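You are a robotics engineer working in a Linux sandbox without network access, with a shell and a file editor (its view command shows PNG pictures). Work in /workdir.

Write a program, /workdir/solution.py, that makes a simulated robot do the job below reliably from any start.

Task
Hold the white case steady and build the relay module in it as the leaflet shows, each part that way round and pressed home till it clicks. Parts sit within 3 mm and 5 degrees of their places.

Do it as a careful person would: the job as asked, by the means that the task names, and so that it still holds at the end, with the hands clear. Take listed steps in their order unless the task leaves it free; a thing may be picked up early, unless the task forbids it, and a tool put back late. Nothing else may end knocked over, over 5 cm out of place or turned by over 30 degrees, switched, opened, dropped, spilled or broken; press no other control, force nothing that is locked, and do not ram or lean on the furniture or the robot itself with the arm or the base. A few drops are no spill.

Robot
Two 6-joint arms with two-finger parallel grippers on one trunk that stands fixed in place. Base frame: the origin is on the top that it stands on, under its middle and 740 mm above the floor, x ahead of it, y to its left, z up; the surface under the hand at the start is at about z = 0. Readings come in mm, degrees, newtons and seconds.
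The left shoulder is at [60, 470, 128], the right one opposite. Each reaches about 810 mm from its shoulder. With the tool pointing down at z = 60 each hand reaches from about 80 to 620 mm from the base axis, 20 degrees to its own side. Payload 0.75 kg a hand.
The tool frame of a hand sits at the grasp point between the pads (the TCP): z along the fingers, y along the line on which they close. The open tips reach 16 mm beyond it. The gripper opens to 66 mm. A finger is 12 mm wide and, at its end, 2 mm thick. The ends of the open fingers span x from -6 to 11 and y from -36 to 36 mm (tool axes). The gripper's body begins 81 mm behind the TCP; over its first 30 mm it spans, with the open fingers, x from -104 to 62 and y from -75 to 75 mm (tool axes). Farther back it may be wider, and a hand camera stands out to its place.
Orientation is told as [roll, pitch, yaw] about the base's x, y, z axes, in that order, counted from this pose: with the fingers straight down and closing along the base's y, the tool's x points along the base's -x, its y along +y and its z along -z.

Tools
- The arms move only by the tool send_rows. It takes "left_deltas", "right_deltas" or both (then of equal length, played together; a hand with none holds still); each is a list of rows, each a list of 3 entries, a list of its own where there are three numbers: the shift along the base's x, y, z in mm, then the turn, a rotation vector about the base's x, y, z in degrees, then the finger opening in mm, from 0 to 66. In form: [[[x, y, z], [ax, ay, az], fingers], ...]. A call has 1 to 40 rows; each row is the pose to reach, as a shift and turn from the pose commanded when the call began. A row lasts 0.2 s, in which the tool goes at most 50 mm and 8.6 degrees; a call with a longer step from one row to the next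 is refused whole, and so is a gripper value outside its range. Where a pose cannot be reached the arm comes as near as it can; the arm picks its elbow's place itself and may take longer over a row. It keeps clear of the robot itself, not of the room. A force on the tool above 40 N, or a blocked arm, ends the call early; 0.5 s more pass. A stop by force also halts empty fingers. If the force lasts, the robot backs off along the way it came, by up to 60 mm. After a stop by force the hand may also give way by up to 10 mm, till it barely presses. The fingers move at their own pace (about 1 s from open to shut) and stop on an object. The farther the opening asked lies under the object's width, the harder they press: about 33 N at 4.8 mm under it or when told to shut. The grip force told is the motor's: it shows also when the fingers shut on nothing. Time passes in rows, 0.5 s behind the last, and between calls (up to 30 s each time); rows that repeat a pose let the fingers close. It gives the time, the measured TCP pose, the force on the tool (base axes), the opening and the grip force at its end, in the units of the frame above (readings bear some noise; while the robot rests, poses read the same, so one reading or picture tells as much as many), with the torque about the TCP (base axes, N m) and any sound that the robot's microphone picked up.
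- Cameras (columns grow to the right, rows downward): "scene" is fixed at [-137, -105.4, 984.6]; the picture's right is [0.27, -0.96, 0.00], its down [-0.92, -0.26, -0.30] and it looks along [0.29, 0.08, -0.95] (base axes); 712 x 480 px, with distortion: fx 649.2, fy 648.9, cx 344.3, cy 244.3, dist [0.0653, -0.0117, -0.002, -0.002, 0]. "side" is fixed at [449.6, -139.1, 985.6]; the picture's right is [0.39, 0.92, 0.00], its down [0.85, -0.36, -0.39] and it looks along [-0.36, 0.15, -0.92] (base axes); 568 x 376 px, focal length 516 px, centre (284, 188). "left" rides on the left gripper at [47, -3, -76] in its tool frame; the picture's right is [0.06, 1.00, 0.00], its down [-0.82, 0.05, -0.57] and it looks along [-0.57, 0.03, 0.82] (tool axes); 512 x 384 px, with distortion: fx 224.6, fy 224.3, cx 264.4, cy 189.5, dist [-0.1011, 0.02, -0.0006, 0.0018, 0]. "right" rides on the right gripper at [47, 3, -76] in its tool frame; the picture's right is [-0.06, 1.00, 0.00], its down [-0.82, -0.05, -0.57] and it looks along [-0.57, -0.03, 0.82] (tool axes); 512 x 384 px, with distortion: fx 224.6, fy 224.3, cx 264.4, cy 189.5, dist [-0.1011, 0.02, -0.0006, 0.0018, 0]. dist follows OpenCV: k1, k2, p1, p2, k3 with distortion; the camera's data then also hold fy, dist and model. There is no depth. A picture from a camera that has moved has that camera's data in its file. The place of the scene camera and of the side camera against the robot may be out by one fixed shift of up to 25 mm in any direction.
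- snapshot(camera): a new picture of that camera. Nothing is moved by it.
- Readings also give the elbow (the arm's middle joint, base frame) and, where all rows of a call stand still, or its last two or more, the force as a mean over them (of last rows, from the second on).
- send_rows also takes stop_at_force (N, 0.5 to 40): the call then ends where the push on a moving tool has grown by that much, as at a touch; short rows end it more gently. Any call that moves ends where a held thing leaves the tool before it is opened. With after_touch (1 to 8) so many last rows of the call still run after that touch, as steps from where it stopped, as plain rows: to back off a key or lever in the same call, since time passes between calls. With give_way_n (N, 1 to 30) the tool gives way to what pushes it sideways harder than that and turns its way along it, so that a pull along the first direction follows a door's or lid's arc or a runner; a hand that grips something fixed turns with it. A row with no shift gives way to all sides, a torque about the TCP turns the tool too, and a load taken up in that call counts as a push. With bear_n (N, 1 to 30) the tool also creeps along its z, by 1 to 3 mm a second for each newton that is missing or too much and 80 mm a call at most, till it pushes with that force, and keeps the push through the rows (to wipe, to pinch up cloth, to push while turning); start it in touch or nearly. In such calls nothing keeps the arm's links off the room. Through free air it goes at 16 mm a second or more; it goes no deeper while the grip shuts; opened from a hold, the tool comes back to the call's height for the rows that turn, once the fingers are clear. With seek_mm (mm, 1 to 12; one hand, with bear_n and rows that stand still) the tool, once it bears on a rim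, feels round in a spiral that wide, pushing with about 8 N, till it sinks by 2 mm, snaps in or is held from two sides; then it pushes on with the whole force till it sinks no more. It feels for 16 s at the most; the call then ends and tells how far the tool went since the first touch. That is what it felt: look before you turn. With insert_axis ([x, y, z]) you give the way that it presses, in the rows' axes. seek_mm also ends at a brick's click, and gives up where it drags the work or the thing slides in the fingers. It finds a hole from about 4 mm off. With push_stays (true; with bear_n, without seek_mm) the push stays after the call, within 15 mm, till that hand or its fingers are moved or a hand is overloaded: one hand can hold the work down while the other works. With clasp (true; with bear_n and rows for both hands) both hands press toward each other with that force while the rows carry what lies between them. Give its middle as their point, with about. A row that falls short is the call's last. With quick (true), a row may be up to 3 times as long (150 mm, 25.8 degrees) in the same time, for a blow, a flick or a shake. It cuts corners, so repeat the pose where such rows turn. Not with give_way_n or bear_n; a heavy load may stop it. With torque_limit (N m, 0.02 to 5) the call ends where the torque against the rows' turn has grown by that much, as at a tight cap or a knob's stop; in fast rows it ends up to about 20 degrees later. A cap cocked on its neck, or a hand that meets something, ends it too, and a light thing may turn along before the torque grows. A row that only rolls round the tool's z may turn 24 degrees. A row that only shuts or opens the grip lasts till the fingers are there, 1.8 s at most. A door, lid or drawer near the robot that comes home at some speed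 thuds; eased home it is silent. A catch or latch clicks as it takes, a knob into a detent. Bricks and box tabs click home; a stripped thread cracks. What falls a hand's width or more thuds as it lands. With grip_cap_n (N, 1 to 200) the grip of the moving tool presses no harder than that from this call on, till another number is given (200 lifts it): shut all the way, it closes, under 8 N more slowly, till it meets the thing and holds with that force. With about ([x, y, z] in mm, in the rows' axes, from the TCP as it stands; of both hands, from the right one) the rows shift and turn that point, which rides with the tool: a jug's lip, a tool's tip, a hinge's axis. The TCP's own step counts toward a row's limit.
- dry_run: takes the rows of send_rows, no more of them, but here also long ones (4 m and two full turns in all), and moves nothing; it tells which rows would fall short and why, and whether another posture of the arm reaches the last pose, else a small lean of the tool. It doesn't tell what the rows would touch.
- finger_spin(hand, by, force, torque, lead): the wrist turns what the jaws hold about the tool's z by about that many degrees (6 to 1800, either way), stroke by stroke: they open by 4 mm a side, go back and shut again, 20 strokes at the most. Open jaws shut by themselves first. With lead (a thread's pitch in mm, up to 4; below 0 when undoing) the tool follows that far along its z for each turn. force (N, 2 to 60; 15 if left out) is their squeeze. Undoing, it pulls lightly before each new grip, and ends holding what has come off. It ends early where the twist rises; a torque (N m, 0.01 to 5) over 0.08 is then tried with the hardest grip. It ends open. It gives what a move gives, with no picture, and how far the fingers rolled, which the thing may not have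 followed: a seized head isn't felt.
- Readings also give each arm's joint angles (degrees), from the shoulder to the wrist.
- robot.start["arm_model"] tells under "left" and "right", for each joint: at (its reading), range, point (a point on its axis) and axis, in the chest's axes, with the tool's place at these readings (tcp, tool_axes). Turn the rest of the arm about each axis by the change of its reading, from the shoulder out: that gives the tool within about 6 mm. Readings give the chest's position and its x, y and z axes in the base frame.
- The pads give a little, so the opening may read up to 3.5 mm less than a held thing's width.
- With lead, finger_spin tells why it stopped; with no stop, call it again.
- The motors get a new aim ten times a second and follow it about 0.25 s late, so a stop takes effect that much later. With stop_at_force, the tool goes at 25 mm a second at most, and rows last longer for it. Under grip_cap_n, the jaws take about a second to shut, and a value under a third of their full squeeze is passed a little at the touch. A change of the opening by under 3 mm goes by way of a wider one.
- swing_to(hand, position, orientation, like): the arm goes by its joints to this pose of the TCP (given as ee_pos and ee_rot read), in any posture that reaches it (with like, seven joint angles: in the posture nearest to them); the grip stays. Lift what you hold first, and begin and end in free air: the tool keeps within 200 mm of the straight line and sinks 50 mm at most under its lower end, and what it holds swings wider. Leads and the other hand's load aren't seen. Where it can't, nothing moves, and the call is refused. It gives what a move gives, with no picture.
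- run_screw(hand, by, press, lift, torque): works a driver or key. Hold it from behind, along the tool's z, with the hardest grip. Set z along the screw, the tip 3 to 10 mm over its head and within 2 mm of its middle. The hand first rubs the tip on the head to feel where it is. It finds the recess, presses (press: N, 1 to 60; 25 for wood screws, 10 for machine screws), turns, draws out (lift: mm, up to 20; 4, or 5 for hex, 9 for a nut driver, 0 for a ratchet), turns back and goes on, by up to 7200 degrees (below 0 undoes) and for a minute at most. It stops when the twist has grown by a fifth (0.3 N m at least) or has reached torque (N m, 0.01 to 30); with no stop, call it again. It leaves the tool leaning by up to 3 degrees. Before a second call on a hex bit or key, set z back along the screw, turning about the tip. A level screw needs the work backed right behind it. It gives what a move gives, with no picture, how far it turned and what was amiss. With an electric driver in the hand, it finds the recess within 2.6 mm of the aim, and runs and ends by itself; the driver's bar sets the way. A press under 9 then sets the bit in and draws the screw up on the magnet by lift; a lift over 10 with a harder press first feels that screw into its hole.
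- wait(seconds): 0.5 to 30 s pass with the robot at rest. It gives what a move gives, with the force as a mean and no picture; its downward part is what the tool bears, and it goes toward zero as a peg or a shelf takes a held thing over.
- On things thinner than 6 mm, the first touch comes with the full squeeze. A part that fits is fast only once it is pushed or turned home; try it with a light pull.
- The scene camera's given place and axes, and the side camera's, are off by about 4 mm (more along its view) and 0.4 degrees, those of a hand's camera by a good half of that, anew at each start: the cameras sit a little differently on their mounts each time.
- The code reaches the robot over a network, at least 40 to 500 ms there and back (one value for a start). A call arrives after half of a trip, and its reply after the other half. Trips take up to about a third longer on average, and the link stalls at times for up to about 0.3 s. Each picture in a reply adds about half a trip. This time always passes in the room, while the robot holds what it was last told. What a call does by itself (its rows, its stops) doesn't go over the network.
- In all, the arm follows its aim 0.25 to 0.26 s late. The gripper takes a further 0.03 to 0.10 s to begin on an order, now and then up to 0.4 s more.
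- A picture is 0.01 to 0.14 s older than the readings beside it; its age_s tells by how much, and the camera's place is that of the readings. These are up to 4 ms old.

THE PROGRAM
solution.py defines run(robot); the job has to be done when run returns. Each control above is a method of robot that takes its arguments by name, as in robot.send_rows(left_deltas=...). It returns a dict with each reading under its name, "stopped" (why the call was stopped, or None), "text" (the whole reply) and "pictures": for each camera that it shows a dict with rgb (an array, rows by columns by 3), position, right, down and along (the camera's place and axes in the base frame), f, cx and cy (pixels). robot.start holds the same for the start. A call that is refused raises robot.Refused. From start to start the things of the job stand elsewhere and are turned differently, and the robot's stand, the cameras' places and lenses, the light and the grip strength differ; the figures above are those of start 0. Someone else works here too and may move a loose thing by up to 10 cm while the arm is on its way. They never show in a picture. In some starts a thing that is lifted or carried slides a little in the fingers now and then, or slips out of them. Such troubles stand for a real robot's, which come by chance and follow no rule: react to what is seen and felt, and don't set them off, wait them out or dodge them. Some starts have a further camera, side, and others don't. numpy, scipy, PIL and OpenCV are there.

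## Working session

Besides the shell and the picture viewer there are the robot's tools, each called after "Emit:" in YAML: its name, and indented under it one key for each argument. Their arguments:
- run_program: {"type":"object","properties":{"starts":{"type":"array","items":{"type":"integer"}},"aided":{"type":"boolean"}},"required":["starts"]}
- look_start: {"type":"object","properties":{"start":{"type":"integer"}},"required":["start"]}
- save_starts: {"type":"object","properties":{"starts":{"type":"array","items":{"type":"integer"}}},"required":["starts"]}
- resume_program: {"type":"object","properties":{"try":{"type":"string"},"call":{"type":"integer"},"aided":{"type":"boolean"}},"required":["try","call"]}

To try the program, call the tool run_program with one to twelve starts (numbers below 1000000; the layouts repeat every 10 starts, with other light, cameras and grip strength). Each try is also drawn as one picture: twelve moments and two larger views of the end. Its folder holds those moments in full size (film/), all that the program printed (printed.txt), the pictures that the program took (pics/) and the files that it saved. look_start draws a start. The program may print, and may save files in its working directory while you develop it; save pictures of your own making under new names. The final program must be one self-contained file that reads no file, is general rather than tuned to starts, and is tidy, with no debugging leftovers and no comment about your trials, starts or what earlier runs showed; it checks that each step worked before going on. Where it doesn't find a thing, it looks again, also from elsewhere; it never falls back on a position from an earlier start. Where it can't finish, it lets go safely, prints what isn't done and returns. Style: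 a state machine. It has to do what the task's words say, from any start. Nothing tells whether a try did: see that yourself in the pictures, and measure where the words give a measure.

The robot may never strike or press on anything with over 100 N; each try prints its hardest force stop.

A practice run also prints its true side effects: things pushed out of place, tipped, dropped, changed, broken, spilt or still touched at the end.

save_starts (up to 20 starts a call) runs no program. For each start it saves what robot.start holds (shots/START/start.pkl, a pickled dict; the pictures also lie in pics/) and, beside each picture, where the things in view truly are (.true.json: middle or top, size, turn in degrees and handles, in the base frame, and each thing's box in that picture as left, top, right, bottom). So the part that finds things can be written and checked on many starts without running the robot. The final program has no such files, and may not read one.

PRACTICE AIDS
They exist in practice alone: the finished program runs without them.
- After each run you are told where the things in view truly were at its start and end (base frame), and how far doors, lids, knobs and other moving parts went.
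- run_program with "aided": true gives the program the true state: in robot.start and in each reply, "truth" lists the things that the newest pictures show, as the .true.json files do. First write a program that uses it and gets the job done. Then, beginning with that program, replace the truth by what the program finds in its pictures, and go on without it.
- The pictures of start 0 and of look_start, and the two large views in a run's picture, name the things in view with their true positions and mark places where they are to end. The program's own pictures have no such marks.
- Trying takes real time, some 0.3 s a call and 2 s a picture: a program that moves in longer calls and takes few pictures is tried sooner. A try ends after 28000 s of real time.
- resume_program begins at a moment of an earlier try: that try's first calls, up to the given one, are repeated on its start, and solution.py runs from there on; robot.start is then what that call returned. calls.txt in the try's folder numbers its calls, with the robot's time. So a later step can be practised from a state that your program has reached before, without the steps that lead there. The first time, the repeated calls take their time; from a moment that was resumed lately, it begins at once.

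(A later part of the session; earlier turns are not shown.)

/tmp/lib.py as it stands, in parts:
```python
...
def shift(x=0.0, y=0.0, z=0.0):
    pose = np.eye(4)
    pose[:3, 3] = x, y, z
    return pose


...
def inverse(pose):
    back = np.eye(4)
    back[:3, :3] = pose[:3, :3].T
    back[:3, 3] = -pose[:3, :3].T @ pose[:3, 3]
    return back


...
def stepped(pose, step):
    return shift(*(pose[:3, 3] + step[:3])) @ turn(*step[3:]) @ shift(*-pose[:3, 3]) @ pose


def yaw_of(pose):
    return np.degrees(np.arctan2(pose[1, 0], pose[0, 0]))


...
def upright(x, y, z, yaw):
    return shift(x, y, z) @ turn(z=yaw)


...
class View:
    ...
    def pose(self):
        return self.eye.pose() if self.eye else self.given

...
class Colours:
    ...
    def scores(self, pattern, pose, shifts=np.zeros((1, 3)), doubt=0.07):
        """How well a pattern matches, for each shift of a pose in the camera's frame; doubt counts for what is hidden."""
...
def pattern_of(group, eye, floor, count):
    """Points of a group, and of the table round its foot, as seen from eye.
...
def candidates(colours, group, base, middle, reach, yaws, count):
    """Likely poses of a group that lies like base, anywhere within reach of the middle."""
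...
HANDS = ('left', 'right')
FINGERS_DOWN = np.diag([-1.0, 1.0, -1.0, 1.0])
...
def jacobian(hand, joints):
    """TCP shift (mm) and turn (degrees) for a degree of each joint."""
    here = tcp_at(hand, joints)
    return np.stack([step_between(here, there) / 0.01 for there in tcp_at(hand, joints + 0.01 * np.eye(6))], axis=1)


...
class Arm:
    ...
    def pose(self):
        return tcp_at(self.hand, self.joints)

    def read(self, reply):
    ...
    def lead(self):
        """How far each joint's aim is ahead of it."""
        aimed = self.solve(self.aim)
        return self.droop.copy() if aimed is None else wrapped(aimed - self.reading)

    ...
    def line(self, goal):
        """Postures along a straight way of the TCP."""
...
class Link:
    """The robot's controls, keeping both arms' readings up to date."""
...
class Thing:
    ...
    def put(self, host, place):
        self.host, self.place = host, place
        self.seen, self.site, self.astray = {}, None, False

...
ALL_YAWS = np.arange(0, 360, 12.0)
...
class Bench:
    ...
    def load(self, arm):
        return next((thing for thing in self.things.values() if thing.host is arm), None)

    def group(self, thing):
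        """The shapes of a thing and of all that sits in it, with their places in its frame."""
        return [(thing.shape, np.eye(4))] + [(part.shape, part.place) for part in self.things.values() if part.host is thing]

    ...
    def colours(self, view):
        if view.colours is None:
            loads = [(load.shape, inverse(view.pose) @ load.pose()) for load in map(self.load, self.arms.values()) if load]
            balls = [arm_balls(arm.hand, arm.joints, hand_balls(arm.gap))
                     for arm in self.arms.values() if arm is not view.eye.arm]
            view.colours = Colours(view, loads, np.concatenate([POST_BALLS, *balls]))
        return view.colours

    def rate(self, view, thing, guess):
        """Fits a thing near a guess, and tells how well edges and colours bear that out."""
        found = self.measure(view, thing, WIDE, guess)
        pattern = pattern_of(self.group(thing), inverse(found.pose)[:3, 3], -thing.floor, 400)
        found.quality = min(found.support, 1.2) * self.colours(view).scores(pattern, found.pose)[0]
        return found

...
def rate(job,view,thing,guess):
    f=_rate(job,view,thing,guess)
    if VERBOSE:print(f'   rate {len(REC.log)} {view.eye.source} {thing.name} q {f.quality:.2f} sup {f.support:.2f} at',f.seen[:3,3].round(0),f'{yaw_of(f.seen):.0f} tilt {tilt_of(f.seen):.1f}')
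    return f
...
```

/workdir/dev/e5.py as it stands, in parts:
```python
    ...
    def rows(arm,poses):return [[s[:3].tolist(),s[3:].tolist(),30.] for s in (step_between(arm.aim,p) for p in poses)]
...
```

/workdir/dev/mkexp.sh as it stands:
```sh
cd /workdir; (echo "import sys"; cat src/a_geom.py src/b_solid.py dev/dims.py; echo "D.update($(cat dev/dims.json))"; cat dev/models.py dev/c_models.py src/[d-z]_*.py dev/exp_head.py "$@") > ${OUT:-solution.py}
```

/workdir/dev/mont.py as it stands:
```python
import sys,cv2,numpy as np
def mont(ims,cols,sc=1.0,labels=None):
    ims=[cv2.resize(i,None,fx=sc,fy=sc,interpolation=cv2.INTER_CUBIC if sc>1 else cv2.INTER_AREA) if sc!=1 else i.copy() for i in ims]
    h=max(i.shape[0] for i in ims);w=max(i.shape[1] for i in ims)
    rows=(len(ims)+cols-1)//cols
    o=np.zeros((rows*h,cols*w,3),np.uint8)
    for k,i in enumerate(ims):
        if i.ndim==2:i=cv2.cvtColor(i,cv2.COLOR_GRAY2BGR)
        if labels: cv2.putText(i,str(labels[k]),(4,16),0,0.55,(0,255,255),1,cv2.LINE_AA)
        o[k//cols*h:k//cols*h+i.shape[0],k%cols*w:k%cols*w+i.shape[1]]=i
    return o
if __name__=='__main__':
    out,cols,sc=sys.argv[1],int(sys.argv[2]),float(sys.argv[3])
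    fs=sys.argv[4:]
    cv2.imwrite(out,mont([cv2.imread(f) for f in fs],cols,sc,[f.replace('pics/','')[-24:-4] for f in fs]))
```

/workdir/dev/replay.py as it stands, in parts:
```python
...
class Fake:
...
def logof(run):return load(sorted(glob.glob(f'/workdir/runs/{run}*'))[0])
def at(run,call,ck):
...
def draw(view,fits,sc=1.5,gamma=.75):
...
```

```bash
cd /workdir; cat dev/dims.py dev/dims.json dev/models.py dev/c_models.py; cat dev/aims.py dev/ld.py dev/sh.py dev/replay.py dev/plan_lib.py dev/plan_test.py; ls runs
```

```text
D=dict(
 pcb_t=1.6,pcb_x=76.5,pcb_y=42.5,cham=11.,
 s_z=9.6,sl0=-72.5,sl1=-2.,sl_y=16.,rp0=-62.7,rpp=17.1,rp_w=4.85,rp_l=11.3,
 sr0=18.,sr1=71.5,sr_y=17.5,c_x=28.,c_w=5.9,c_l=13.3,r_x=47.3,r_w=2.6,r_l=14.,f_x=64.2,f_w=3.6,f_l=8.,p_z=3.,
 hs_x=7.5,hs_w=7.,hs_y=20.,hs_z=32.,hs_c=2.,fin=1.6,
 h_x0=-36.,h_x1=36.,h_w=13.5,h_y0=29.,h_y1=42.5,h_z=15.,hp_w=10.,hp_z0=4.,hp_z1=12.,hp_y=34.,
 case_x=80.,case_y=46.,in_x=77.,in_y=43.,ear_x=102.,ear_y=12.,floor=2.,rib_z=6.,rib_x=71.,rib_y=3.,led_y0=37.,led_y1=43.,led_x=77.,key=10.,hole_x=91.,hole_r=3.,
 hood_x=76.5,hood_y=28.,hood_z=48.,b0=-72.,b1=-55.5,v0=-45.,v1=-8.6,vy=0.,vp=4.,vw=.8,w0=20.8,w1=53.5,wy=10.,wz=42.,
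 tray_x=100.,tray_y=52.,tray_z=12.,
 rel_w=6.35,rel_l=14.5,rel_h=32.,rel_f=7.,rel_fw=4.5,rel_fl=11.,
 con_w=8.,con_l=16.,con_h=29.,con_f=7.,con_fw=5.5,con_fl=13.,con_lw=5.5,con_ll=13.,
 rad_w=6.5,rad_l=16.,rad_h=33.,rad_f=7.,rad_fw=2.2,rad_fl=13.5,rad_lw=5.,rad_l0=-15.,rad_l1=4.,rad_d=10.,rad_r=3.,
 fus_w=6.,fus_l=11.,fus_h=28.,fus_f=7.,fus_fw=3.2,fus_fl=7.6,
 dis_x=26.,dis_y=19.,dis_h=19.,dis_f=7.,dis_fx=16.,dis_fy=9.5,sc_x=21.,sc_y0=-3.,sc_y1=15.,bt_x=14.,bt_y=-11.,bt_r=3.5,
 pl_w=11.,pl_h=13.,pl_b=-13.,pl_m=5.,pl_n=13.,pl_nw=9.5,pl_z0=2.5,pl_z1=10.5,pl_sy=-7.,pl_sp=5.,pl_sr=1.7,pl_hw=1.6,pl_h0=3.5,pl_h1=8.,
 gap=66.,f_y0=0.,fa_x=7.5,fa_z=16.,fb_x=-4.,fb_z=14.,f_t=2.,fc_x=-22.,fc_y=4.,fd_x=21.,fd_y=4.,fe_x=21.,fe_y=38.,
 b_z=8.,so_z=12.4,ho_z=9.6,di_x=36.,di_y=0.,di_z=50.6,pg_y=47.3,pg_z=16.2,
 t_r0=-72.,t_rp=48.,t_ry=30.,t_my=-30.,t_rad=-75.,t_con=-31.,t_fus=7.,t_dis=67.,t_z=5.,
)
{"pcb_t": 1.6, "pcb_x": 76.5, "pcb_y": 42.5, "cham": 12.024, "s_z": 10.181, "sl0": -72.233, "sl1": -1.658, "sl_y": 15.961, "rp0": -63, "rpp": 17, "rp_w": 4.5, "rp_l": 10.8, "sr0": 16.375, "sr1": 71.049, "sr_y": 17.999, "c_x": 27, "c_w": 5.539, "c_l": 12.963, "r_x": 46, "r_w": 2.627, "r_l": 14.1, "f_x": 63, "f_w": 3.397, "f_l": 8.082, "p_z": 1.7, "hs_x": 5.9, "hs_w": 6.954, "hs_y": 19.959, "hs_z": 31.67, "hs_c": 2.053, "fin": 1.182, "h_x0": -36, "h_x1": 36, "h_w": 12.9, "h_y0": 28.594, "h_y1": 42.537, "h_z": 20.47, "hp_w": 10.191, "hp_z0": 11.374, "hp_z1": 17.962, "hp_y": 34.0, "case_x": 80.0, "case_y": 46.0, "in_x": 77.0, "in_y": 42.495, "ear_x": 102.0, "ear_y": 11.955, "floor": 2.518, "rib_z": 7.375, "rib_x": 70.173, "rib_y": 2.835, "led_y0": 37.225, "led_y1": 42.5, "led_x": 77.444, "key": 10.878, "hole_x": 91.045, "hole_r": 2.901, "hood_x": 76.5, "hood_y": 28.0, "hood_z": 48.0, "b0": -72.156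, "b1": -55.908, "v0": -45.794, "v1": -9.484, "vy": 0.065, "vp": 4.027, "vw": 0.947, "w0": 19.8, "w1": 52.532, "wy": 9.658, "wz": 40.069, "tray_x": 100, "tray_y": 55, "tray_z": 12, "rel_w": 6.25, "rel_l": 14.4, "rel_h": 31.5, "rel_f": 7.0, "rel_fw": 4.1, "rel_fl": 10.4, "con_w": 7.9, "con_l": 15.9, "con_h": 28.5, "con_f": 7.0, "con_fw": 5.5, "con_fl": 13.0, "con_lw": 6, "con_ll": 14, "rad_w": 5.924, "rad_l": 15.755, "rad_h": 31.5, "rad_f": 7.0, "rad_fw": 2.2, "rad_fl": 13.5, "rad_lw": 5.632, "rad_l0": -14.852, "rad_l1": 4.79, "rad_d": 10.311, "rad_r": 2.955, "fus_w": 5.971, "fus_l": 10.946, "fus_h": 27.5, "fus_f": 7.0, "fus_fw": 3.2, "fus_fl": 7.6, "dis_x": 25.58, "dis_y": 18.987, "dis_h": 19.051, "dis_f": 7.0, "dis_fx": 16.0, "dis_fy": 9.5, "sc_x": 20.987, "sc_y0": -3.172, "sc_y1": 15.005, "bt_x": 13.967, "bt_y": -11.03, "bt_r": 3.504, "pl_w": 11.0, "pl_h": 12.76, "pl_b": -12.935, "pl_m": 4.796, "pl_n": 12.875, "pl_nw": 9.625, "pl_z0": 2.973, "pl_z1": 9.838, "pl_sy": -6.308, "pl_sp": 5.136, "pl_sr": 1.869, "pl_hw": 1.6, "pl_h0": 3.5, "pl_h1": 8.0, "gap": 66.0, "f_y0": 0, "fa_x": 8.424, "fa_z": 15.754, "fb_x": -1.795, "fb_z": 16.212, "f_t": 0.9, "fc_x": -25.44, "fc_y": 6.316, "fd_x": 21.0, "fd_y": 4.0, "fe_x": 21.557, "fe_y": 31.592, "t_r0": -71.2, "t_rp": 48, "t_ry": 30, "t_my": -30, "t_rad": -75, "t_con": -31, "t_fus": 7, "t_dis": 67, "t_z": 5.0, "so_z": 12.7}def pocket_block(x0,x1,hy,z0,z1,zf,pockets,colour,floor=None):
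    out=[];x=x0
    for cx,w,l in pockets:
        out+=[box(x,cx-w,-hy,hy,z0,z1,colour),box(cx-w,cx+w,l,hy,z0,z1,colour),box(cx-w,cx+w,-hy,-l,z0,z1,colour),box(cx-w,cx+w,-l,l,0.1,zf,floor or colour)];x=cx+w
    return out+[box(x,x1,-hy,hy,z0,z1,colour)]
def pieces(name,D):
    class d:pass
    d.__dict__;d=type('d',(),D)
    if name=='board':
        X,Y,c,t=d.pcb_x,d.pcb_y,d.cham,d.pcb_t
        P=[prism([(-X,-Y),(X,-Y),(X,Y),(-X+c,Y),(-X,Y-c)],0,t,'pcb')]
        P+=pocket_block(d.sl0,d.sl1,d.sl_y,t,d.s_z,d.p_z,[(d.rp0+k*d.rpp,d.rp_w,d.rp_l) for k in range(4)],'socket')
        P+=pocket_block(d.sr0,d.sr1,d.sr_y,t,d.s_z,d.p_z,[(d.c_x,d.c_w,d.c_l),(d.r_x,d.r_w,d.r_l),(d.f_x,d.f_w,d.f_l)],'socket')
        P+=[box(d.hs_x-d.hs_c,d.hs_x+d.hs_c,-d.hs_y,d.hs_y,t,d.hs_z,'fins')]
        for y in np.linspace(-d.hs_y+d.fin/2,d.hs_y-d.fin/2,8):P+=[box(d.hs_x-d.hs_w,d.hs_x+d.hs_w,y-d.fin/2,y+d.fin/2,t,d.hs_z,'fins')]
        for x in (d.h_x0,d.h_x1):
            for s in (-1,1):
                P+=[box(x-d.h_w,x+d.h_w,s*d.h_y0,s*d.hp_y,t,d.h_z,'header'),
                    box(x-d.h_w,x+d.h_w,s*d.hp_y,s*d.h_y1,d.hp_z1,d.h_z,'header'),box(x-d.h_w,x+d.h_w,s*d.hp_y,s*d.h_y1,t,d.hp_z0,'header'),
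                    box(x-d.h_w,x-d.hp_w,s*d.hp_y,s*d.h_y1,d.hp_z0,d.hp_z1,'header'),box(x+d.h_w,x+d.hp_w,s*d.hp_y,s*d.h_y1,d.hp_z0,d.hp_z1,'header')]
        return P
    if name=='case':
        X,Y,x,y=d.case_x,d.case_y,d.in_x,d.in_y
        P=[box(-x,x,-y,y,0,d.floor,'white'),box(-d.rib_x,d.rib_x,-d.rib_y,d.rib_y,d.floor,d.rib_z,'white')]
        for s in(-1,1):
            P+=[box(-X,X,s*y,s*Y,0,14,'white'),box(s*x,s*X,-y,y,0,14,'white'),box(s*X,s*d.ear_x,-d.ear_y,d.ear_y,0,14,'white'),dot(s*d.hole_x,0,d.hole_r,14,'hole'),box(-d.led_x,d.led_x,s*d.led_y0,s*d.led_y1,d.floor,d.rib_z,'white')]
        return P+[prism([(-x,y),(-x,y-d.key),(-x+d.key,y)],d.floor,14,'key')]
    if name=='hood':
        X,Y,Z=d.hood_x,d.hood_y,d.hood_z
        P=pocket_block(-X,X,Y,0,Z,d.wz,[((d.w0+d.w1)/2,(d.w1-d.w0)/2,d.wy)],'hood')
        return P+[patch(d.b0,d.b1,-Y+.1,Y-.1,Z,'band')]+[patch(d.v0,d.v1,d.vy+k*d.vp-d.vw,d.vy+k*d.vp+d.vw,Z,'ink') for k in range(6)]
    if name[:3]=='tip':return pieces('fingers',{**D,'gap':float(name[3:])})[::2]
    if name=='roots':return pieces('fingers',D)[1::2]
    if name=='fingers':
        P=[]
        for s in(-1,1):
            g=d.gap/2+d.f_y0
            R=lambda r:[(x,s*(g+y),z) for x,y,z in r]
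            P+=[loft(R([(d.fa_x,0,d.fa_z),(d.fb_x,0,d.fb_z),(d.fb_x,d.f_t,d.fb_z),(d.fa_x,d.f_t,d.fa_z)]),R([(d.fd_x,d.fd_y,-52),(d.fc_x,d.fc_y,-52),(-15,d.fe_y,-52),(d.fe_x,d.fe_y,-52)]),'finger')]
            P+=[loft(*[R([(x,y,z) for x,z in[(-25,-50),(18,-40),(27,-48),(29,-60),(20,-80),(-25,-80)]]) for y in(6,45)],'finger')]
        return P
    if name=='leaflet':return [loft([(-210,-96,0),(210,-96,0),(210,45,265),(-210,45,265)],[(-210,-94,0),(210,-94,0),(210,47,265),(-210,47,265)],'white')]
    if name=='tray':return [box(-d.tray_x,d.tray_x,-d.tray_y,d.tray_y,0,d.tray_z,'tray')]
    def part(k,c):
        g=lambda n:D[k+'_'+n]
        return [box(-g('w'),g('w'),-g('l'),g('l'),g('f'),g('h'),c),box(-g('fw'),g('fw'),-g('fl'),g('fl'),0,g('f'),'black')]
    if name in('orange','blue'):return part('rel',name)
    if name=='fuse':return part('fus','yellow')
    if name=='converter':return part('con','silver')+[patch(-d.con_lw,d.con_lw,-d.con_ll,d.con_ll,d.con_h,'label')]
    if name=='radio':return part('rad','red')+[patch(-d.rad_lw,d.rad_lw,d.rad_l0,d.rad_l1,d.rad_h,'label'),dot(0,d.rad_d,d.rad_r,d.rad_h+.5,'gold')]
    if name=='display':
        return [box(-d.dis_x,d.dis_x,-d.dis_y,d.dis_y,d.dis_f,d.dis_h,'black'),box(-d.dis_fx,d.dis_fx,-d.dis_fy,d.dis_fy,0,d.dis_f,'black'),patch(-d.sc_x,d.sc_x,d.sc_y0,d.sc_y1,d.dis_h,'screen')]+[dot(k*d.bt_x,d.bt_y,d.bt_r,d.dis_h+.5,'label') for k in(-1,0,1)]
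    if name=='plug':
        return [box(-d.pl_w,d.pl_w,d.pl_b,d.pl_m,0,d.pl_h,'plug'),box(-d.pl_nw,d.pl_nw,d.pl_m,d.pl_n,d.pl_z0,d.pl_z1,'plug')]+[dot(k*d.pl_sp,d.pl_sy,d.pl_sr,d.pl_h,'screw') for k in(-1.5,-.5,.5,1.5)]+[box(k*d.pl_sp-d.pl_hw,k*d.pl_sp+d.pl_hw,d.pl_b-.05,d.pl_b,d.pl_h0,d.pl_h1,'hole') for k in(-1.5,-.5,.5,1.5)]
def layout(name,D):
    d=type('d',(),D)
    if name=='kit':
        return [('tray',shift())]+[(c,shift(d.t_r0+k*d.t_rp,d.t_ry,d.t_z)) for k,c in enumerate(('orange','blue','blue','orange'))]+[(n,shift(x,d.t_my,d.t_z)) for n,x in(('radio',d.t_rad),('converter',d.t_con),('fuse',d.t_fus),('display',d.t_dis))]
    if name[:4]=='unit':
        seq=[('orange',-63),('blue',-46),('blue',-29),('orange',-12),('converter',27),('fuse',63),('radio',46)]
        L=[('case',shift()),('board',shift(z=d.b_z))]+[(n,shift(x,0,d.so_z)) for n,x in seq]+[('hood',shift(z=d.ho_z)),('display',shift(d.di_x,d.di_y,d.di_z))]
        L+=[('plug',upright(x,s*d.pg_y,d.pg_z,90+90*s)) for s in(-1,1) for x in(-36,36)]
        return L[:int(name[4:])+1]
    return [(name,shift())]
SHAPES={k:Shape(pieces(k,D),5 if k in('board','case','hood','tray') else 3.5) for k in 'case board hood tray orange blue converter radio fuse display plug leaflet'.split()}
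def finger_shapes(gap):
    P=pieces('fingers',{**D,'gap':gap});return Shape(P[::2]),Shape(P[1::2])
"""python aims.py run ck first last hand: aimed joints minus read joints"""
exec(open('replay.py').read())
def aims(run,ck,local,last,hand):
    global REC
    s,l=logof(run);REC=Fake(s);job=restore(run,ck);arm=job.arms[hand];out=[]
    for i in range(local,last):
        n,k,r=l[i]
        if 'left_ee_pos' not in r or n=='snapshot':continue
        before=arm.reading;arm.read(r);rows=k.get(hand+'_deltas')
        if n=='swing_to' and k['hand']==hand:
            p=shift(*k['position']);p[:3,:3]=Rotation.from_euler('xyz',k['orientation'],degrees=True).as_matrix();arm.aim=p@FINGERS_DOWN
        if rows:arm.aim=stepped(arm.aim,np.r_[rows[-1][0],rows[-1][1]])
        if 'is now the measured' in r['text'] and rows:arm.aim=arm.read_pose
        out.append((i+1,r['t'],len(rows or []),arm.reading,arm.reading-before,arm.lead(),arm.band()))
    return out
if __name__=='__main__':
    np.set_printoptions(precision=2)
    for i,t,n,q,m,lead,band in aims(sys.argv[1],*map(int,sys.argv[2:5]),sys.argv[5]):print(i,t,n,'q',q[:3],'moved',m,'lead',lead,'band',band[1].round(2))
import pickle,glob,sys,cv2,numpy as np
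from mont import mont
def load(run):
    d=glob.glob(f'/workdir/runs/{run:03d}_*')[0] if isinstance(run,int) else run
    return unpack(pickle.load(open(d+'/log.pkl','rb')))
def unpack(x):
    for n,k,r in x[1]:
        for p in r.get('pictures',{}).values():
            if p['rgb'].ndim<3:p['rgb']=cv2.imdecode(p['rgb'],1)
    return x
def pic(l,i): 
    return list(l[i][2]['pictures'].values())[0]
def bgr(p): return p['rgb'][...,::-1].copy()
"""python sh.py run call... : overlays of the fits made in those pictures"""
from ld import *
import os
def sh(run,calls,sc=1.5,cols=3,crop=None,lines=True,out='a',gamma=.75):
    d=sorted(glob.glob(f'/workdir/runs/{run}*'))[0];s,l=load(d);N=pickle.load(open(d+'/notes.pkl','rb'));ims=[]
    for c in calls:
        o=cv2.resize((255*(bgr(pic(l,c-1))/255)**gamma).astype(np.uint8),None,fx=sc,fy=sc,interpolation=cv2.INTER_CUBIC)
        for n in N:
            if n.get('call')==c-1 and lines:
                for p,q,w in zip(n['a'].astype(float),n['b'].astype(float),n['w']):cv2.line(o,tuple(np.round(((p+.5)*sc-.5)*16).astype(int)),tuple(np.round(((q+.5)*sc-.5)*16).astype(int)),(0,255,255) if w>.45 else (0,0,255),1,cv2.LINE_AA,4)
        if crop:o=o[int(crop[1]*sc):int(crop[3]*sc),int(crop[0]*sc):int(crop[2]*sc)]
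        ims.append(o)
    cv2.imwrite(f'/workdir/v/{out}.png',mont(ims,cols,1,calls))
if __name__=='__main__':
    kw=dict(a.split('=') for a in sys.argv[2:] if '=' in a)
    sh(sys.argv[1],[int(a) for a in sys.argv[2:] if '=' not in a],**{k:eval(v) for k,v in kw.items()})
"""offline: job+view at a snapshot call of a run"""
import pickle,glob,json,time,sys
exec(open('/tmp/lib.py').read())
from mont import mont
from ld import load
class Fake:
    def __init__(s,start):s.start=start;s.Refused=Exception;s.log=[];s.notes=[];s.base=0;s.t0=time.time()
def logof(run):return load(sorted(glob.glob(f'/workdir/runs/{run}*'))[0])
def at(run,call,ck):
    global REC
    s,l=logof(run);REC=r=Fake(s);job=restore(*ck)
    for n,k,rep in l[:call]:
        if 'left_ee_pos' in rep:
            for a in job.arms.values():a.read(rep)
    if l[call-1][0]!='snapshot':return job,None
    r.snapshot=lambda camera:l[call-1][2]
    cam=l[call-1][1]['camera']
    if cam in HANDS:return job,job.look(job.arms[cam])
    v=job.snapshot(cam);v.eye=Eye(job.chart,cam,v.given);return job,v
def draw(view,fits,sc=1.5,gamma=.75):
    o=cv2.resize((255*(view.rgb[...,::-1]/255)**gamma).astype(np.uint8),None,fx=sc,fy=sc,interpolation=cv2.INTER_CUBIC)
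    for f in fits:
        e=f.edges
        if e is None:continue
        a=view.project(apply(f.pose,e.points-e.halves*.5));b=view.project(apply(f.pose,e.points+e.halves*.5))
        for p,q,w in zip(a,b,e.weight):cv2.line(o,tuple(np.round(((p+.5)*sc-.5)*16).astype(int)),tuple(np.round(((q+.5)*sc-.5)*16).astype(int)),(0,255,255) if w>.45 else (0,0,255),1,cv2.LINE_AA,4)
    return o
import pickle,glob,json,time,sys
exec(open('/tmp/lib.py').read())
def all_truth(st):
    T={}
    for f in glob.glob(f'/workdir/shots/{st}/pics/*.true.json')+glob.glob(f'/workdir/shots/{st+10}/pics/*.true.json'):
        for t in json.load(open(f))['things']:
            if not any(u['name']==t['name'] and norm(np.subtract(u['centre'],t['centre']))<8 for u in T.values()):T[len(T)]=t
    return list(T.values())
class R:pass
def desc(G):
    return f"y{yaw_of(G@FINGERS_DOWN):.0f}p{np.degrees(np.arcsin(G[:3,2]@(turn(z=yaw_of(G@FINGERS_DOWN))[:3,0])))*-1:.0f}" if G is not None else '-'
def mk(st):
    r=R();r.start=pickle.load(open(f'/workdir/shots/{st}/start.pkl','rb'));job=Job(r);from_truth(job,all_truth(st));return job
def plan_all(job,first=10,last=14):
    out=[];sc=[]
    for k,step in enumerate(STEPS[:last]):
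        if k<first:job.things[step.name].put(job.case,step.home);continue
        parts=[job.things[step.name]] if step.name in job.things else [t for t in job.plugs if t.host is None]
        takes=sorted([o for p in parts for o in job.takes(step,p)],key=lambda o:-o.score);holds=job.holds(step)
        P=job.paired(takes,holds);sc.append(P.score)
        if P.take:out.append(f"{P.score:.0f}({P.take.score:.0f},{P.hold.score:.0f},{ball_gaps(P.take.balls,P.hold.balls).min():.0f}) {desc(P.take.grasp)} H{desc(P.hold.grasp)}@{P.hold.grasp[0,3]-step.home[0,3]:.0f}")
        else:out.append(f'none({len(takes)},{len(holds)})')
        (P.take.thing if P.take else parts[0]).put(job.case,step.home)
    return sc,' | '.join(out)
exec(open('plan_lib.py').read())
for st in eval(sys.argv[1]):
    job=mk(st);out=[];t0=time.time();job.berth=job.case.pose().copy()
    while len(job.done)<14:
        try:s=Job.__dict__['on_choose'].__closure__[0].cell_contents(job)
        except Trouble as t:out.append(str(t));break
        if s is State.MAKE_ROOM:out.append(f'ROOM{step_between(job.berth,job.target[0])[[0,1,5]].round()} {job.target[1].hand} {job.target[1].score:.0f}');job.case.place=job.target[0];job.hold=None
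        elif s is State.RELAY:out.append(f'RELAY{to_twist(job.target[0])[[0,1,5]].round()} {job.target[1].score:.0f}');job.target[1].thing.place=job.target[0];job.hold=None
        else:
            P=job.plan;out.append(f'{job.step.name[:3]} {P.score:.0f}'+('' if P.hold is job.hold else 'H'));job.hold=P.hold;job.part.put(job.case,job.step.home);job.done[job.step.name]=job.part;job.link.clicks+=1;job.rearranged=0
    print(st,' '.join(out),f'{time.time()-t0:.0f}s',flush=True)
002_start8
003_start8
004_start9
005_start8
006_start8
006_start9
007_start8
007_start9
008_start17
009_start17
010_start16
011_start16
012_start16
013_start16
014_start16
015_start16
016_start16
017_start16
018_start16
019_start16
020_start16
021_start16
022_start16
023_start16
024_start16
025_start16
026_start16
027_start22
027_start26
027_start28
028_start16
029_start16
029_start17
029_start8
030_start22
031_start22
032_start22
033_start22
034_start22
035_start16
035_start22
035_start8
```

View /workdir/start0/pics/000_scene.png

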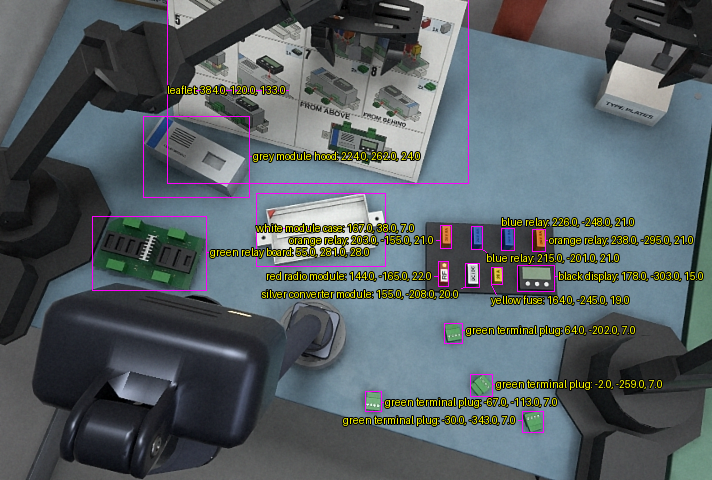

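```bash
cd /workdir; OUT=/tmp/lib.py sh dev/mkexp.sh; cd dev; cat > stiff.py <<'E'
exec(open('replay.py').read())
def series(run,hand):
    s,l=logof(run);L=Link(Fake(s));arm=L.arms[hand];out=[];known=False
    for i,(n,k,r) in enumerate(l):
        if 'left_ee_pos' not in r or n=='snapshot':continue
        before=arm.reading;arm.read(r);rows=k.get(hand+'_deltas')
        if n=='swing_to' and k['hand']==hand:
            p=shift(*k['position']);p[:3,:3]=Rotation.from_euler('xyz',k['orientation'],degrees=True).as_matrix();arm.aim=p@FINGERS_DOWN;known=True
        if rows:arm.aim=stepped(arm.aim,np.r_[rows[-1][0],rows[-1][1]])
        if 'is now the measured' in r['text'] or 'out of reach' in r['text'] or 'seek_mm' in k:known=False
        if known and abs(arm.reading[4])>12:
            J=jacobian(hand,arm.reading);F=np.array(r[hand+'_contact_force']);T=np.array(r[hand+'_wrist_torque'])
            out.append(np.r_[i+1,arm.reading,arm.lead(),-J.T@np.r_[F*57.3/1000,T],F,T])
    return np.array(out)
if __name__=='__main__':
    np.set_printoptions(precision=2)
    for run in ('035_start16','035_start8','029_start17','029_start8','027_start26','027_start28'):
      for hand in HANDS:
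        A=series(run,hand)
        if len(A)<10:continue
        o=[]
        for j in range(6):
            x,y=A[:,7+j],A[:,13+j];p=np.polyfit(x,y,1);o.append(f'{p[0]:5.2f}{p[1]:+5.2f} r{np.corrcoef(x,y)[0,1]:4.2f} s{x.std():.2f}')
        print(run,hand,len(A),' | '.join(o))
E
python stiff.py; python - <<'E'
import json,glob
for t in json.load(open(glob.glob('/workdir/shots/0/pics/*scene.true.json')[0]))['things']:
    if 'case' in t['name'] or 'hood' in t['name']:print(t)
E
```

```text
035_start16 left 88  2.75-0.27 r0.95 s0.61 |  2.28+2.29 r0.90 s1.22 |  4.56+1.50 r0.89 s0.46 |  0.62+0.10 r0.61 s0.45 |  2.16+0.39 r0.77 s0.65 |  0.17-0.02 r0.79 s0.55
035_start16 right 119  2.32-0.08 r0.89 s0.42 |  0.86+0.93 r0.49 s0.60 |  4.49+1.43 r0.86 s0.38 |  0.76-0.04 r0.77 s0.42 |  2.24+0.19 r0.48 s0.28 |  0.06+0.01 r0.44 s0.32
035_start8 left 133  2.71+0.03 r0.97 s0.56 |  3.05+2.95 r0.95 s1.41 |  5.71+1.93 r0.97 s0.74 |  0.87-0.08 r0.90 s0.87 |  1.93+0.62 r0.90 s0.78 |  0.26-0.01 r0.92 s0.98
035_start8 right 139  2.52+0.03 r0.97 s0.49 |  0.86+0.76 r0.57 s0.70 |  4.34+1.29 r0.79 s0.29 |  0.65-0.15 r0.78 s0.63 |  1.45+0.28 r0.35 s0.21 |  0.02-0.00 r0.19 s0.37
027_start26 left 260  0.37+0.08 r0.22 s0.18 |  1.02+1.01 r0.66 s0.69 |  3.45+1.21 r0.79 s0.32 | -0.02-0.03 r-0.07 s0.73 | -0.96+0.16 r-0.29 s0.23 |  0.04-0.00 r0.78 s0.93
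027_start26 right 258  0.77-0.05 r0.36 s0.16 |  1.87+1.83 r0.75 s0.80 |  3.73+1.52 r0.85 s0.49 |  0.68-0.05 r0.64 s0.27 |  0.47+0.17 r0.12 s0.26 |  0.05+0.00 r0.36 s0.28
027_start28 left 95  1.27-0.06 r0.41 s0.18 |  1.14+0.99 r0.65 s0.76 |  2.95+1.45 r0.72 s0.38 |  0.71+0.11 r0.69 s0.46 |  1.05+0.33 r0.32 s0.26 |  0.08-0.02 r0.61 s0.43
027_start28 right 283  0.41-0.05 r0.20 s0.16 |  1.65+1.58 r0.75 s0.78 |  4.14+1.30 r0.84 s0.37 | -0.02-0.02 r-0.07 s0.52 |  0.51+0.21 r0.18 s0.27 |  0.02+0.00 r0.29 s0.67
{'name': 'white module case', 'centre': [167.0, 38.0, 7.0], 'size': [204.0, 92.0, 14.0], 'yaw': -64.0, 'tilt': 0, 'foot_top_z': [0.0, 14.0], 'box': [256, 193, 385, 266]}
{'name': 'grey module hood', 'centre': [224.0, 262.0, 24.0], 'size': [153.0, 56.0, 48.0], 'yaw': -103.0, 'tilt': 0, 'foot_top_z': [0.0, 48.0], 'box': [143, 116, 249, 197]}
```

```bash
cd /workdir/dev; cat > q.py <<'E'
__name__='x'
exec(open('stiff.py').read())
import cv2
S=[series(r,h) for r in('035_start16','035_start8') for h in HANDS]
W=330;im=np.full((2*W,3*W,3),255,np.uint8)
cols=[(255,0,0),(0,0,255),(200,160,0),(0,140,255)]
for j in range(6):
    A=np.concatenate(S);xr=max(2,np.abs(A[:,7+j]).max()*1.05);yr=np.abs(A[:,13+j]).max()*1.05
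    ox,oy=(j%3)*W+W//2,(j//3)*W+W//2
    cv2.line(im,(ox-W//2,oy),(ox+W//2,oy),(180,)*3);cv2.line(im,(ox,oy-W//2),(ox,oy+W//2),(180,)*3)
    cv2.putText(im,f'j{j} x{xr:.1f} y{yr:.1f}',(ox-W//2+4,oy-W//2+14),0,.5,(0,0,0))
    for s,c in zip(S,cols):
        for x,y in s[:,[7+j,13+j]]:cv2.circle(im,(int(ox+x/xr*W/2),int(oy-y/yr*W/2)),2,c,-1)
cv2.imwrite('../v/a.png',im)
E
python q.py
```

```text
(no output)
```

View /workdir/v/a.png

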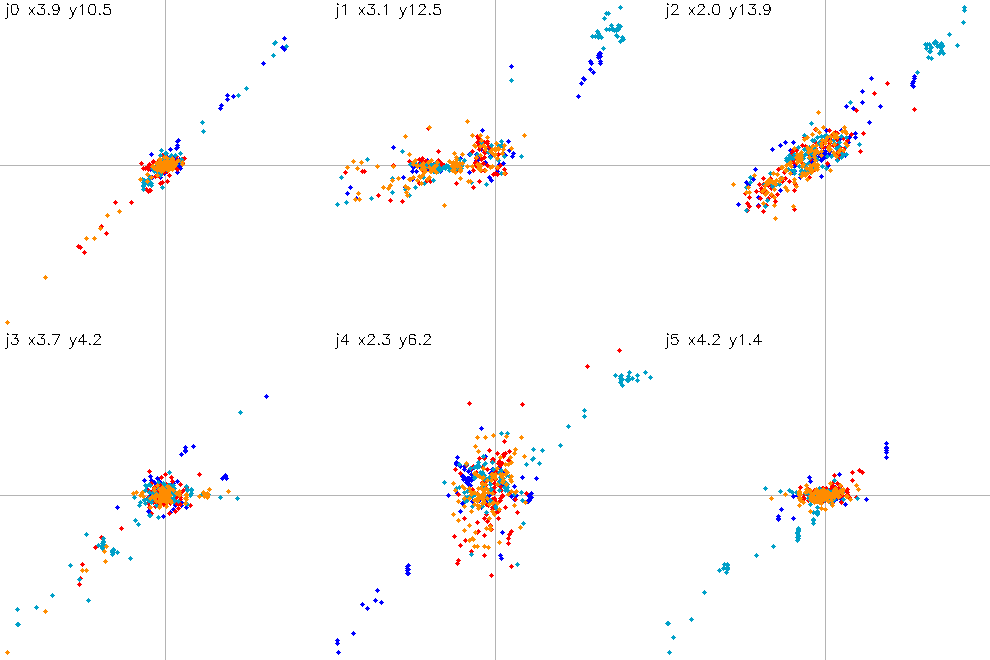

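```bash
cd /workdir/dev; cat > q.py <<'E'
__name__='x'
exec(open('stiff.py').read())
np.set_printoptions(precision=2)
for r in('035_start16','035_start8'):
  for h in HANDS:
    A=series(r,h);o=[]
    for j in range(6):
        x,y=A[:,7+j]-np.median(A[:,7+j])*(j in(1,2)),A[:,13+j]-np.median(A[:,13+j])*(j in(1,2));m=np.abs(x)>(1 if j!=2 else .7)
        if j==1:m=x>1.5
        o.append(f'{(x[m]@y[m])/(x[m]@x[m]+1e-9):.2f}({m.sum()})')
    print(r,h,o)
E
python q.py; grep -h "^>" ../runs/035_start8/trace.txt | cut -c1-260;  grep -h "^>" ../runs/035_start16/trace.txt | cut -c1-260
```

```text
035_start16 left ['2.79(9)', '3.15(16)', '4.71(14)', '0.63(6)', '2.49(16)', '0.21(12)']
035_start16 right ['2.72(6)', '0.00(0)', '3.80(5)', '1.02(5)', '3.42(2)', '0.00(0)']
035_start8 left ['2.80(6)', '3.62(32)', '5.95(36)', '0.97(34)', '2.41(26)', '0.26(20)']
035_start8 right ['2.66(7)', '0.00(0)', '2.80(4)', '1.03(9)', '0.00(0)', '0.02(1)']
>pinned [ 0.3 -0.8  0.  -2.3  2.3  0.4] [  0.1 -10.5  22.1] elbow 82.0
>start right #130 case [167.4 -23.7  -0.9] -91.8 tilt 0.0 L [168.   75.4  20.3] -93.7 23.8 [-0.8 -8.7 22.7] R [ 0.9  9.8 -3. ] gap 10.6 [-0.5  0.  -0. ] [ 0.3  0.1 -0.2] 1 0
>before F2 right #132 case [167.5 -23.6  -0.7] -91.6 tilt 0.1 L [168.   75.5  20.3] -93.7 23.8 [-0.8 -9.1 23. ] R [ -2.9 -10.8  -4.7] gap 9.0 [1.  0.  0.1] [-0.1 -0.3  0. ] 1 0
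>before F3.5 right #134 case [167.6 -23.5  -0.9] -91.4 tilt 0.2 L [168.2  75.6  20.2] -94.0 23.8 [ 6.  -0.5 28.2] R [-9.2  5.6  6.5] gap 7.0 [ 0.3  0.  -0.3] [ 0.4 -0.1  0.2] 1 0
>before F5 right #136 case [170.4 -23.   -0.8] -89.8 tilt 0.3 L [168.1  77.2  18.9] -95.2 24.3 [11.1 -1.8 21.6] R [-15.   -2.5   3.7] gap 5.6 [ 0.2  0.  -0.4] [ 1.1 -0.1 -1.2] 1 0
>before F6.5 right #138 case [173.7 -21.6   0.7] -87.6 tilt 0.5 L [167.6  78.1  17.7] -95.6 25.1 [17.1 -1.2 19.8] R [-21.   -5.9   5.8] gap 1.3 [ 1.9  0.  -1.7] [ 1.8 -0.3 -1. ] 2 0
>relaxed right #140 case [174.9 -22.3   0.4] -87.2 tilt 0.1 L [169.1  78.   18.4] -94.5 24.1 [-0.4  1.5  0.1] R [ 0.1 12.5  2.7] gap 2.8 [-0.2  0.  -0.9] [ 1.4 -0.5 -1.4] 2 0
>pinned [ 0.3 -0.6 -0.1 -2.9  1.8  2.8] [ -1.5 -10.1  20.9] elbow 102.0
>start right #167 case [165.7 -20.8   0.7] -90.9 tilt 2.1 L [166.7  80.5  17.7] -95.9 23.9 [-1.5 -9.5 22.1] R [-0.1 -5.   0.6] gap 11.0 [ 0.1  0.  -0. ] [-0.1  0.1  0.2] 2 0
>before F2 right #169 case [165.7 -20.8   0.3] -91.0 tilt 2.1 L [166.7  80.6  17.7] -95.9 23.9 [-0.1 -9.6 22.1] R [-2.7 -7.5  1.3] gap 7.5 [0.1 0.  0.1] [-0.  -0.1  0.4] 2 0
>before F3.5 right #171 case [166.9 -20.5   0.3] -90.1 tilt 2.1 L [166.7  80.5  17.8] -96.3 23.9 [  5.9 -11.2  20.6] R [-7.3 -0.5  4.8] gap 4.5 [-0.1  0.   0. ] [ 0.6 -0.3 -0.5] 2 0
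>before F5 right #173 case [171.4 -20.6   0.3] -87.0 tilt 0.7 L [166.8  80.5  17.8] -96.5 24.5 [10.1 -7.9 17.9] R [-11.6  -2.9   6.3] gap 2.9 [-1.2  0.  -2.2] [ 3.3  0.1 -2.5] 2 0
>pinned [-0.2 -0.7  0.   4.1 -1.9 -1.4] [ 3.2 -4.2 20.6] elbow 89.0
>start right #115 case [197.1  16.2  -1.7] -55.6 tilt 0.1 L [137.7 100.5  18.5] -52.9 23.6 [ 3.2 -2.3 22. ] R [-0.9 -2.1  1.2] gap 11.1 [-0.5  0.   0.4] [0.3 0.  0.2] 1 0
>before F2 right #117 case [196.8  16.2  -1.4] -55.6 tilt 0.2 L [137.7 100.5  18.5] -52.8 23.6 [ 4.6 -2.6 20.2] R [ -3.5 -12.7   2.3] gap 8.2 [-1.1  0.  -0.6] [-0.3  0.1 -0.1] 1 0
>before F3.5 right #119 case [197.2  16.5  -1.6] -55.2 tilt 0.3 L [137.8 100.5  18.3] -52.8 23.6 [10.5  3.1 23.7] R [ -6.6 -10.6   5.6] gap 7.5 [-0.8  0.  -0.7] [ 0.  -0.1 -0.1] 1 0
>before F5 right #121 case [200.9  19.4  -1.4] -52.3 tilt 0.4 L [136.7 100.1  18. ] -53.1 24.1 [14.2  5.1 20.4] R [-9.7 -8.2  3.1] gap 4.8 [ 0.3  0.  -0.9] [ 0.6 -0.3 -2.4] 1 0
```

```bash
cd /workdir/runs; grep -n "hood" 035_start22/trace.txt | cut -c1-200 | head -60; grep -n "chart" 035_start22/trace.txt | cut -c1-400|head -3; tail -3 035_start22/trace.txt; tail -2 035_start8/trace.txt;  tail -2 035_start16/trace.txt
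```

```text
42:   rate 30 scene hood q 0.54 sup 0.67 at [226. 274.  -1.] -69 tilt 1.1
43:   rate 30 scene hood q 0.24 sup 0.46 at [225. 273.  -0.] 112 tilt 1.0
44:   rate 30 scene hood q 0.19 sup 0.27 at [199. 320.   4.] -58 tilt 6.9
45:   rate 30 scene hood q 0.14 sup 0.21 at [168. 272.   4.] 26 tilt 0.6
46:   rate 30 scene hood q 0.16 sup 0.26 at [14. 23. -4.] 73 tilt 1.5
47:   rate 30 side hood q 0.10 sup 0.21 at [-85. 306.   9.] 136 tilt 1.6
48:   rate 30 side hood q 0.26 sup 0.36 at [-73. 194. -11.] 103 tilt 4.4
49:   rate 30 side hood q 0.07 sup 0.27 at [-74. 192.  -8.] -77 tilt 1.7
50:   rate 30 side hood q 0.11 sup 0.15 at [-91. 250.   7.] 163 tilt 2.4
51:   rate 30 side hood q 0.27 sup 0.42 at [-16.  76. -16.] 116 tilt 2.4
52:   rate 30 side hood q 0.16 sup 0.37 at [-15.  73. -15.] -64 tilt 2.5
53:   rate 32 left hood q 0.07 sup 0.12 at [237. 204.  -1.] 62 tilt 0.6
54:   rate 32 left hood q 0.00 sup 0.00 at [141. 367.   0.] -127 tilt 0.0
55:   rate 34 left hood q 0.12 sup 0.22 at [-49.  27.  12.] 76 tilt 0.4
56:   rate 34 left hood q 0.17 sup 0.33 at [ 17. -22.   4.] 94 tilt 3.5
57:   rate 36 left hood q 0.01 sup 0.01 at [-108.  251.   -1.] -129 tilt 0.7
58:   rate 38 left hood q 0.07 sup 0.09 at [172.  76.  -4.] -130 tilt 1.4
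59:   rate 38 left hood q 0.13 sup 0.27 at [  65. -136.   -0.] -118 tilt 0.1
60:   rate 40 right hood q 0.10 sup 0.13 at [345. -86.   5.] 84 tilt 1.4
61:   rate 40 right hood q 0.43 sup 0.52 at [170. -17.   1.] -55 tilt 5.0
62:   rate 40 right hood q 0.18 sup 0.46 at [172. -19.   6.] 126 tilt 11.2
139: chart [-0.3 -0.4  0.4  0.8  2.1  1.2 -0.  -0.2  0.7  0.8  1.7 -3. ] [-11.3  11.   -2.7] [('tray', 246, -288, -125), ('case', 177, 21, -56), ('board', 47, 277, -118), ('hood', 165, -20, -55), ('le
151: chart [-0.3 -0.4  0.4  0.8  2.1  1.2 -0.  -0.2  0.7  0.8  1.7 -3. ] [-11.3  11.   -2.7] [('tray', 246, -288, -125), ('case', 177, 21, -56), ('board', 47, 277, -118), ('hood', 165, -20, -55), ('le
139: chart [-0.3 -0.4  0.4  0.8  2.1  1.2 -0.  -0.2  0.7  0.8  1.7 -3. ] [-11.3  11.   -2.7] [('tray', 246, -288, -125), ('case', 177, 21, -56), ('board', 47, 277, -118), ('hood', 165, -20, -55), ('leaflet', 463, 108, -106), ('plug 1', 28, -155, -124), ('plug 2', 61, -216, 98), ('plug 3', 97, -156, -124), ('plug 4', 52, -278, 53)]
151: chart [-0.3 -0.4  0.4  0.8  2.1  1.2 -0.  -0.2  0.7  0.8  1.7 -3. ] [-11.3  11.   -2.7] [('tray', 246, -288, -125), ('case', 177, 21, -56), ('board', 47, 277, -118), ('hood', 165, -20, -55), ('leaflet', 463, 108, -106), ('plug 1', 28, -155, -124), ('plug 2', 61, -216, 98), ('plug 3', 97, -156, -124), ('plug 4', 52, -278, 53)]
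 chart [-0.3 -0.4  0.4  0.8  2.1  1.2 -0.  -0.2  0.7  0.8  1.7 -3. ] [-11.3  11.   -2.7] [('tray', 246, -288, -125), ('case', 177, 21, -56), ('board', 47, 277, -118), ('hood', 165, -20, -55), ('leaflet', 463, 108, -106), ('plug 1', 28, -155, -124), ('plug 2', 61, -216, 98), ('plug 3', 97, -156, -124), ('plug 4', 52, -278, 53)]
Not done: board, front plug 1, front plug 2, back plug 1, back plug 2
real 93s cpu 27s
Not done: front plug 2, back plug 1, back plug 2, a part that came loose again
real 367s cpu 42s
Not done: front plug 1, front plug 2, back plug 1, back plug 2
real 365s cpu 61s
```

```bash
cd /workdir/dev; python sh.py 035_start22 32 40 sc=1.3 cols=2
```

```text
(no output)
```

View /workdir/v/a.png

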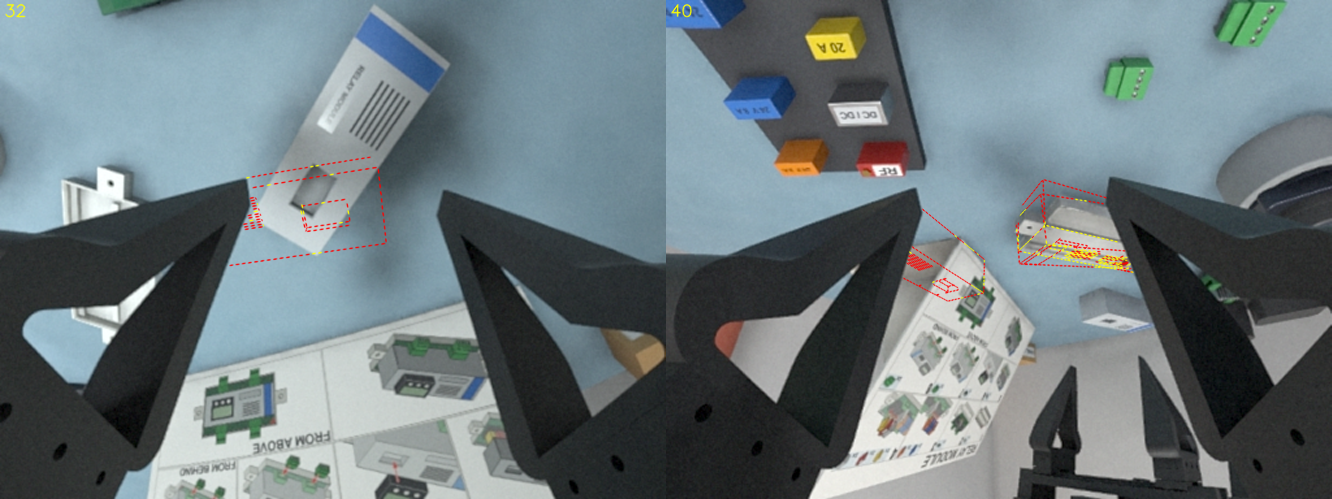

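```bash
cd /workdir/dev; ls ../runs/035_start22/ | head -20; cat > q.py <<'E'
exec(open('replay.py').read())
job,v=at('035_start22',32,('035_start22',int(sorted([f.split('_')[-1][:-4] for f in glob.glob('../runs/035_start22/ck_*')],key=int)[1])))
h=job.things['hood'];h.put(None,None)
print(v.pose[:3,3],v.eye.arm.mount is not None)
C=job.colours(v)
f=job.rate(v,h,upright(226,274,0,-69));print(f.quality,f.support)
for s,p in candidates(C,job.group(h),shift(),(226,274),130,ALL_YAWS,4):print(s,p[:2,3],yaw_of(p))
pat=pattern_of(job.group(h),inverse(f.pose)[:3,3],0,400);print(C.scores(pat,f.pose))
im=[draw(v,[f],1)]+[cv2.cvtColor((np.clip(C.maps[...,k],0,1)*255).astype(np.uint8),cv2.COLOR_GRAY2BGR) for k in(0,1,4)]
cv2.imwrite('../v/a.png',mont(im,2,1,['fit','table','white','blue']))
E
python q.py; grep -n "hood" ../runs/035_start22/printed.txt | head -3; python - <<'E'
import json,glob
for f in glob.glob('/workdir/shots/2/pics/*scene.true.json'):
  for t in json.load(open(f))['things']:
    if 'hood' in t['name']:print(t)
E
```

```text
calls.txt
ck_44.pkl
ck_49.pkl
ck_53.pkl
ck_57.pkl
ck_8.pkl
film
film.png
log.pkl
notes.pkl
pics
printed.txt
solution.py
trace.txt
[203.4 285.4 242.6] True
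   rate 0 left hood q 0.88 sup 0.98 at [220. 274.  -3.] -70 tilt 2.0
0.8814644939835072 0.9843625473336282
0.8872173391617021 [217.9 274. ] -69.60000000000001
0.6954888245888005 [221.3 210. ] 67.2
0.6583938590806875 [141.  375.2] -126.4
0.6457438718457136 [101.5 321.7] 51.2
[0.9]
{'name': 'grey module hood', 'centre': [224.0, 274.0, 24.0], 'size': [153.0, 56.0, 48.0], 'yaw': -69.0, 'tilt': 0, 'foot_top_z': [0.0, 48.0], 'box': [213, 183, 294, 236]}
```

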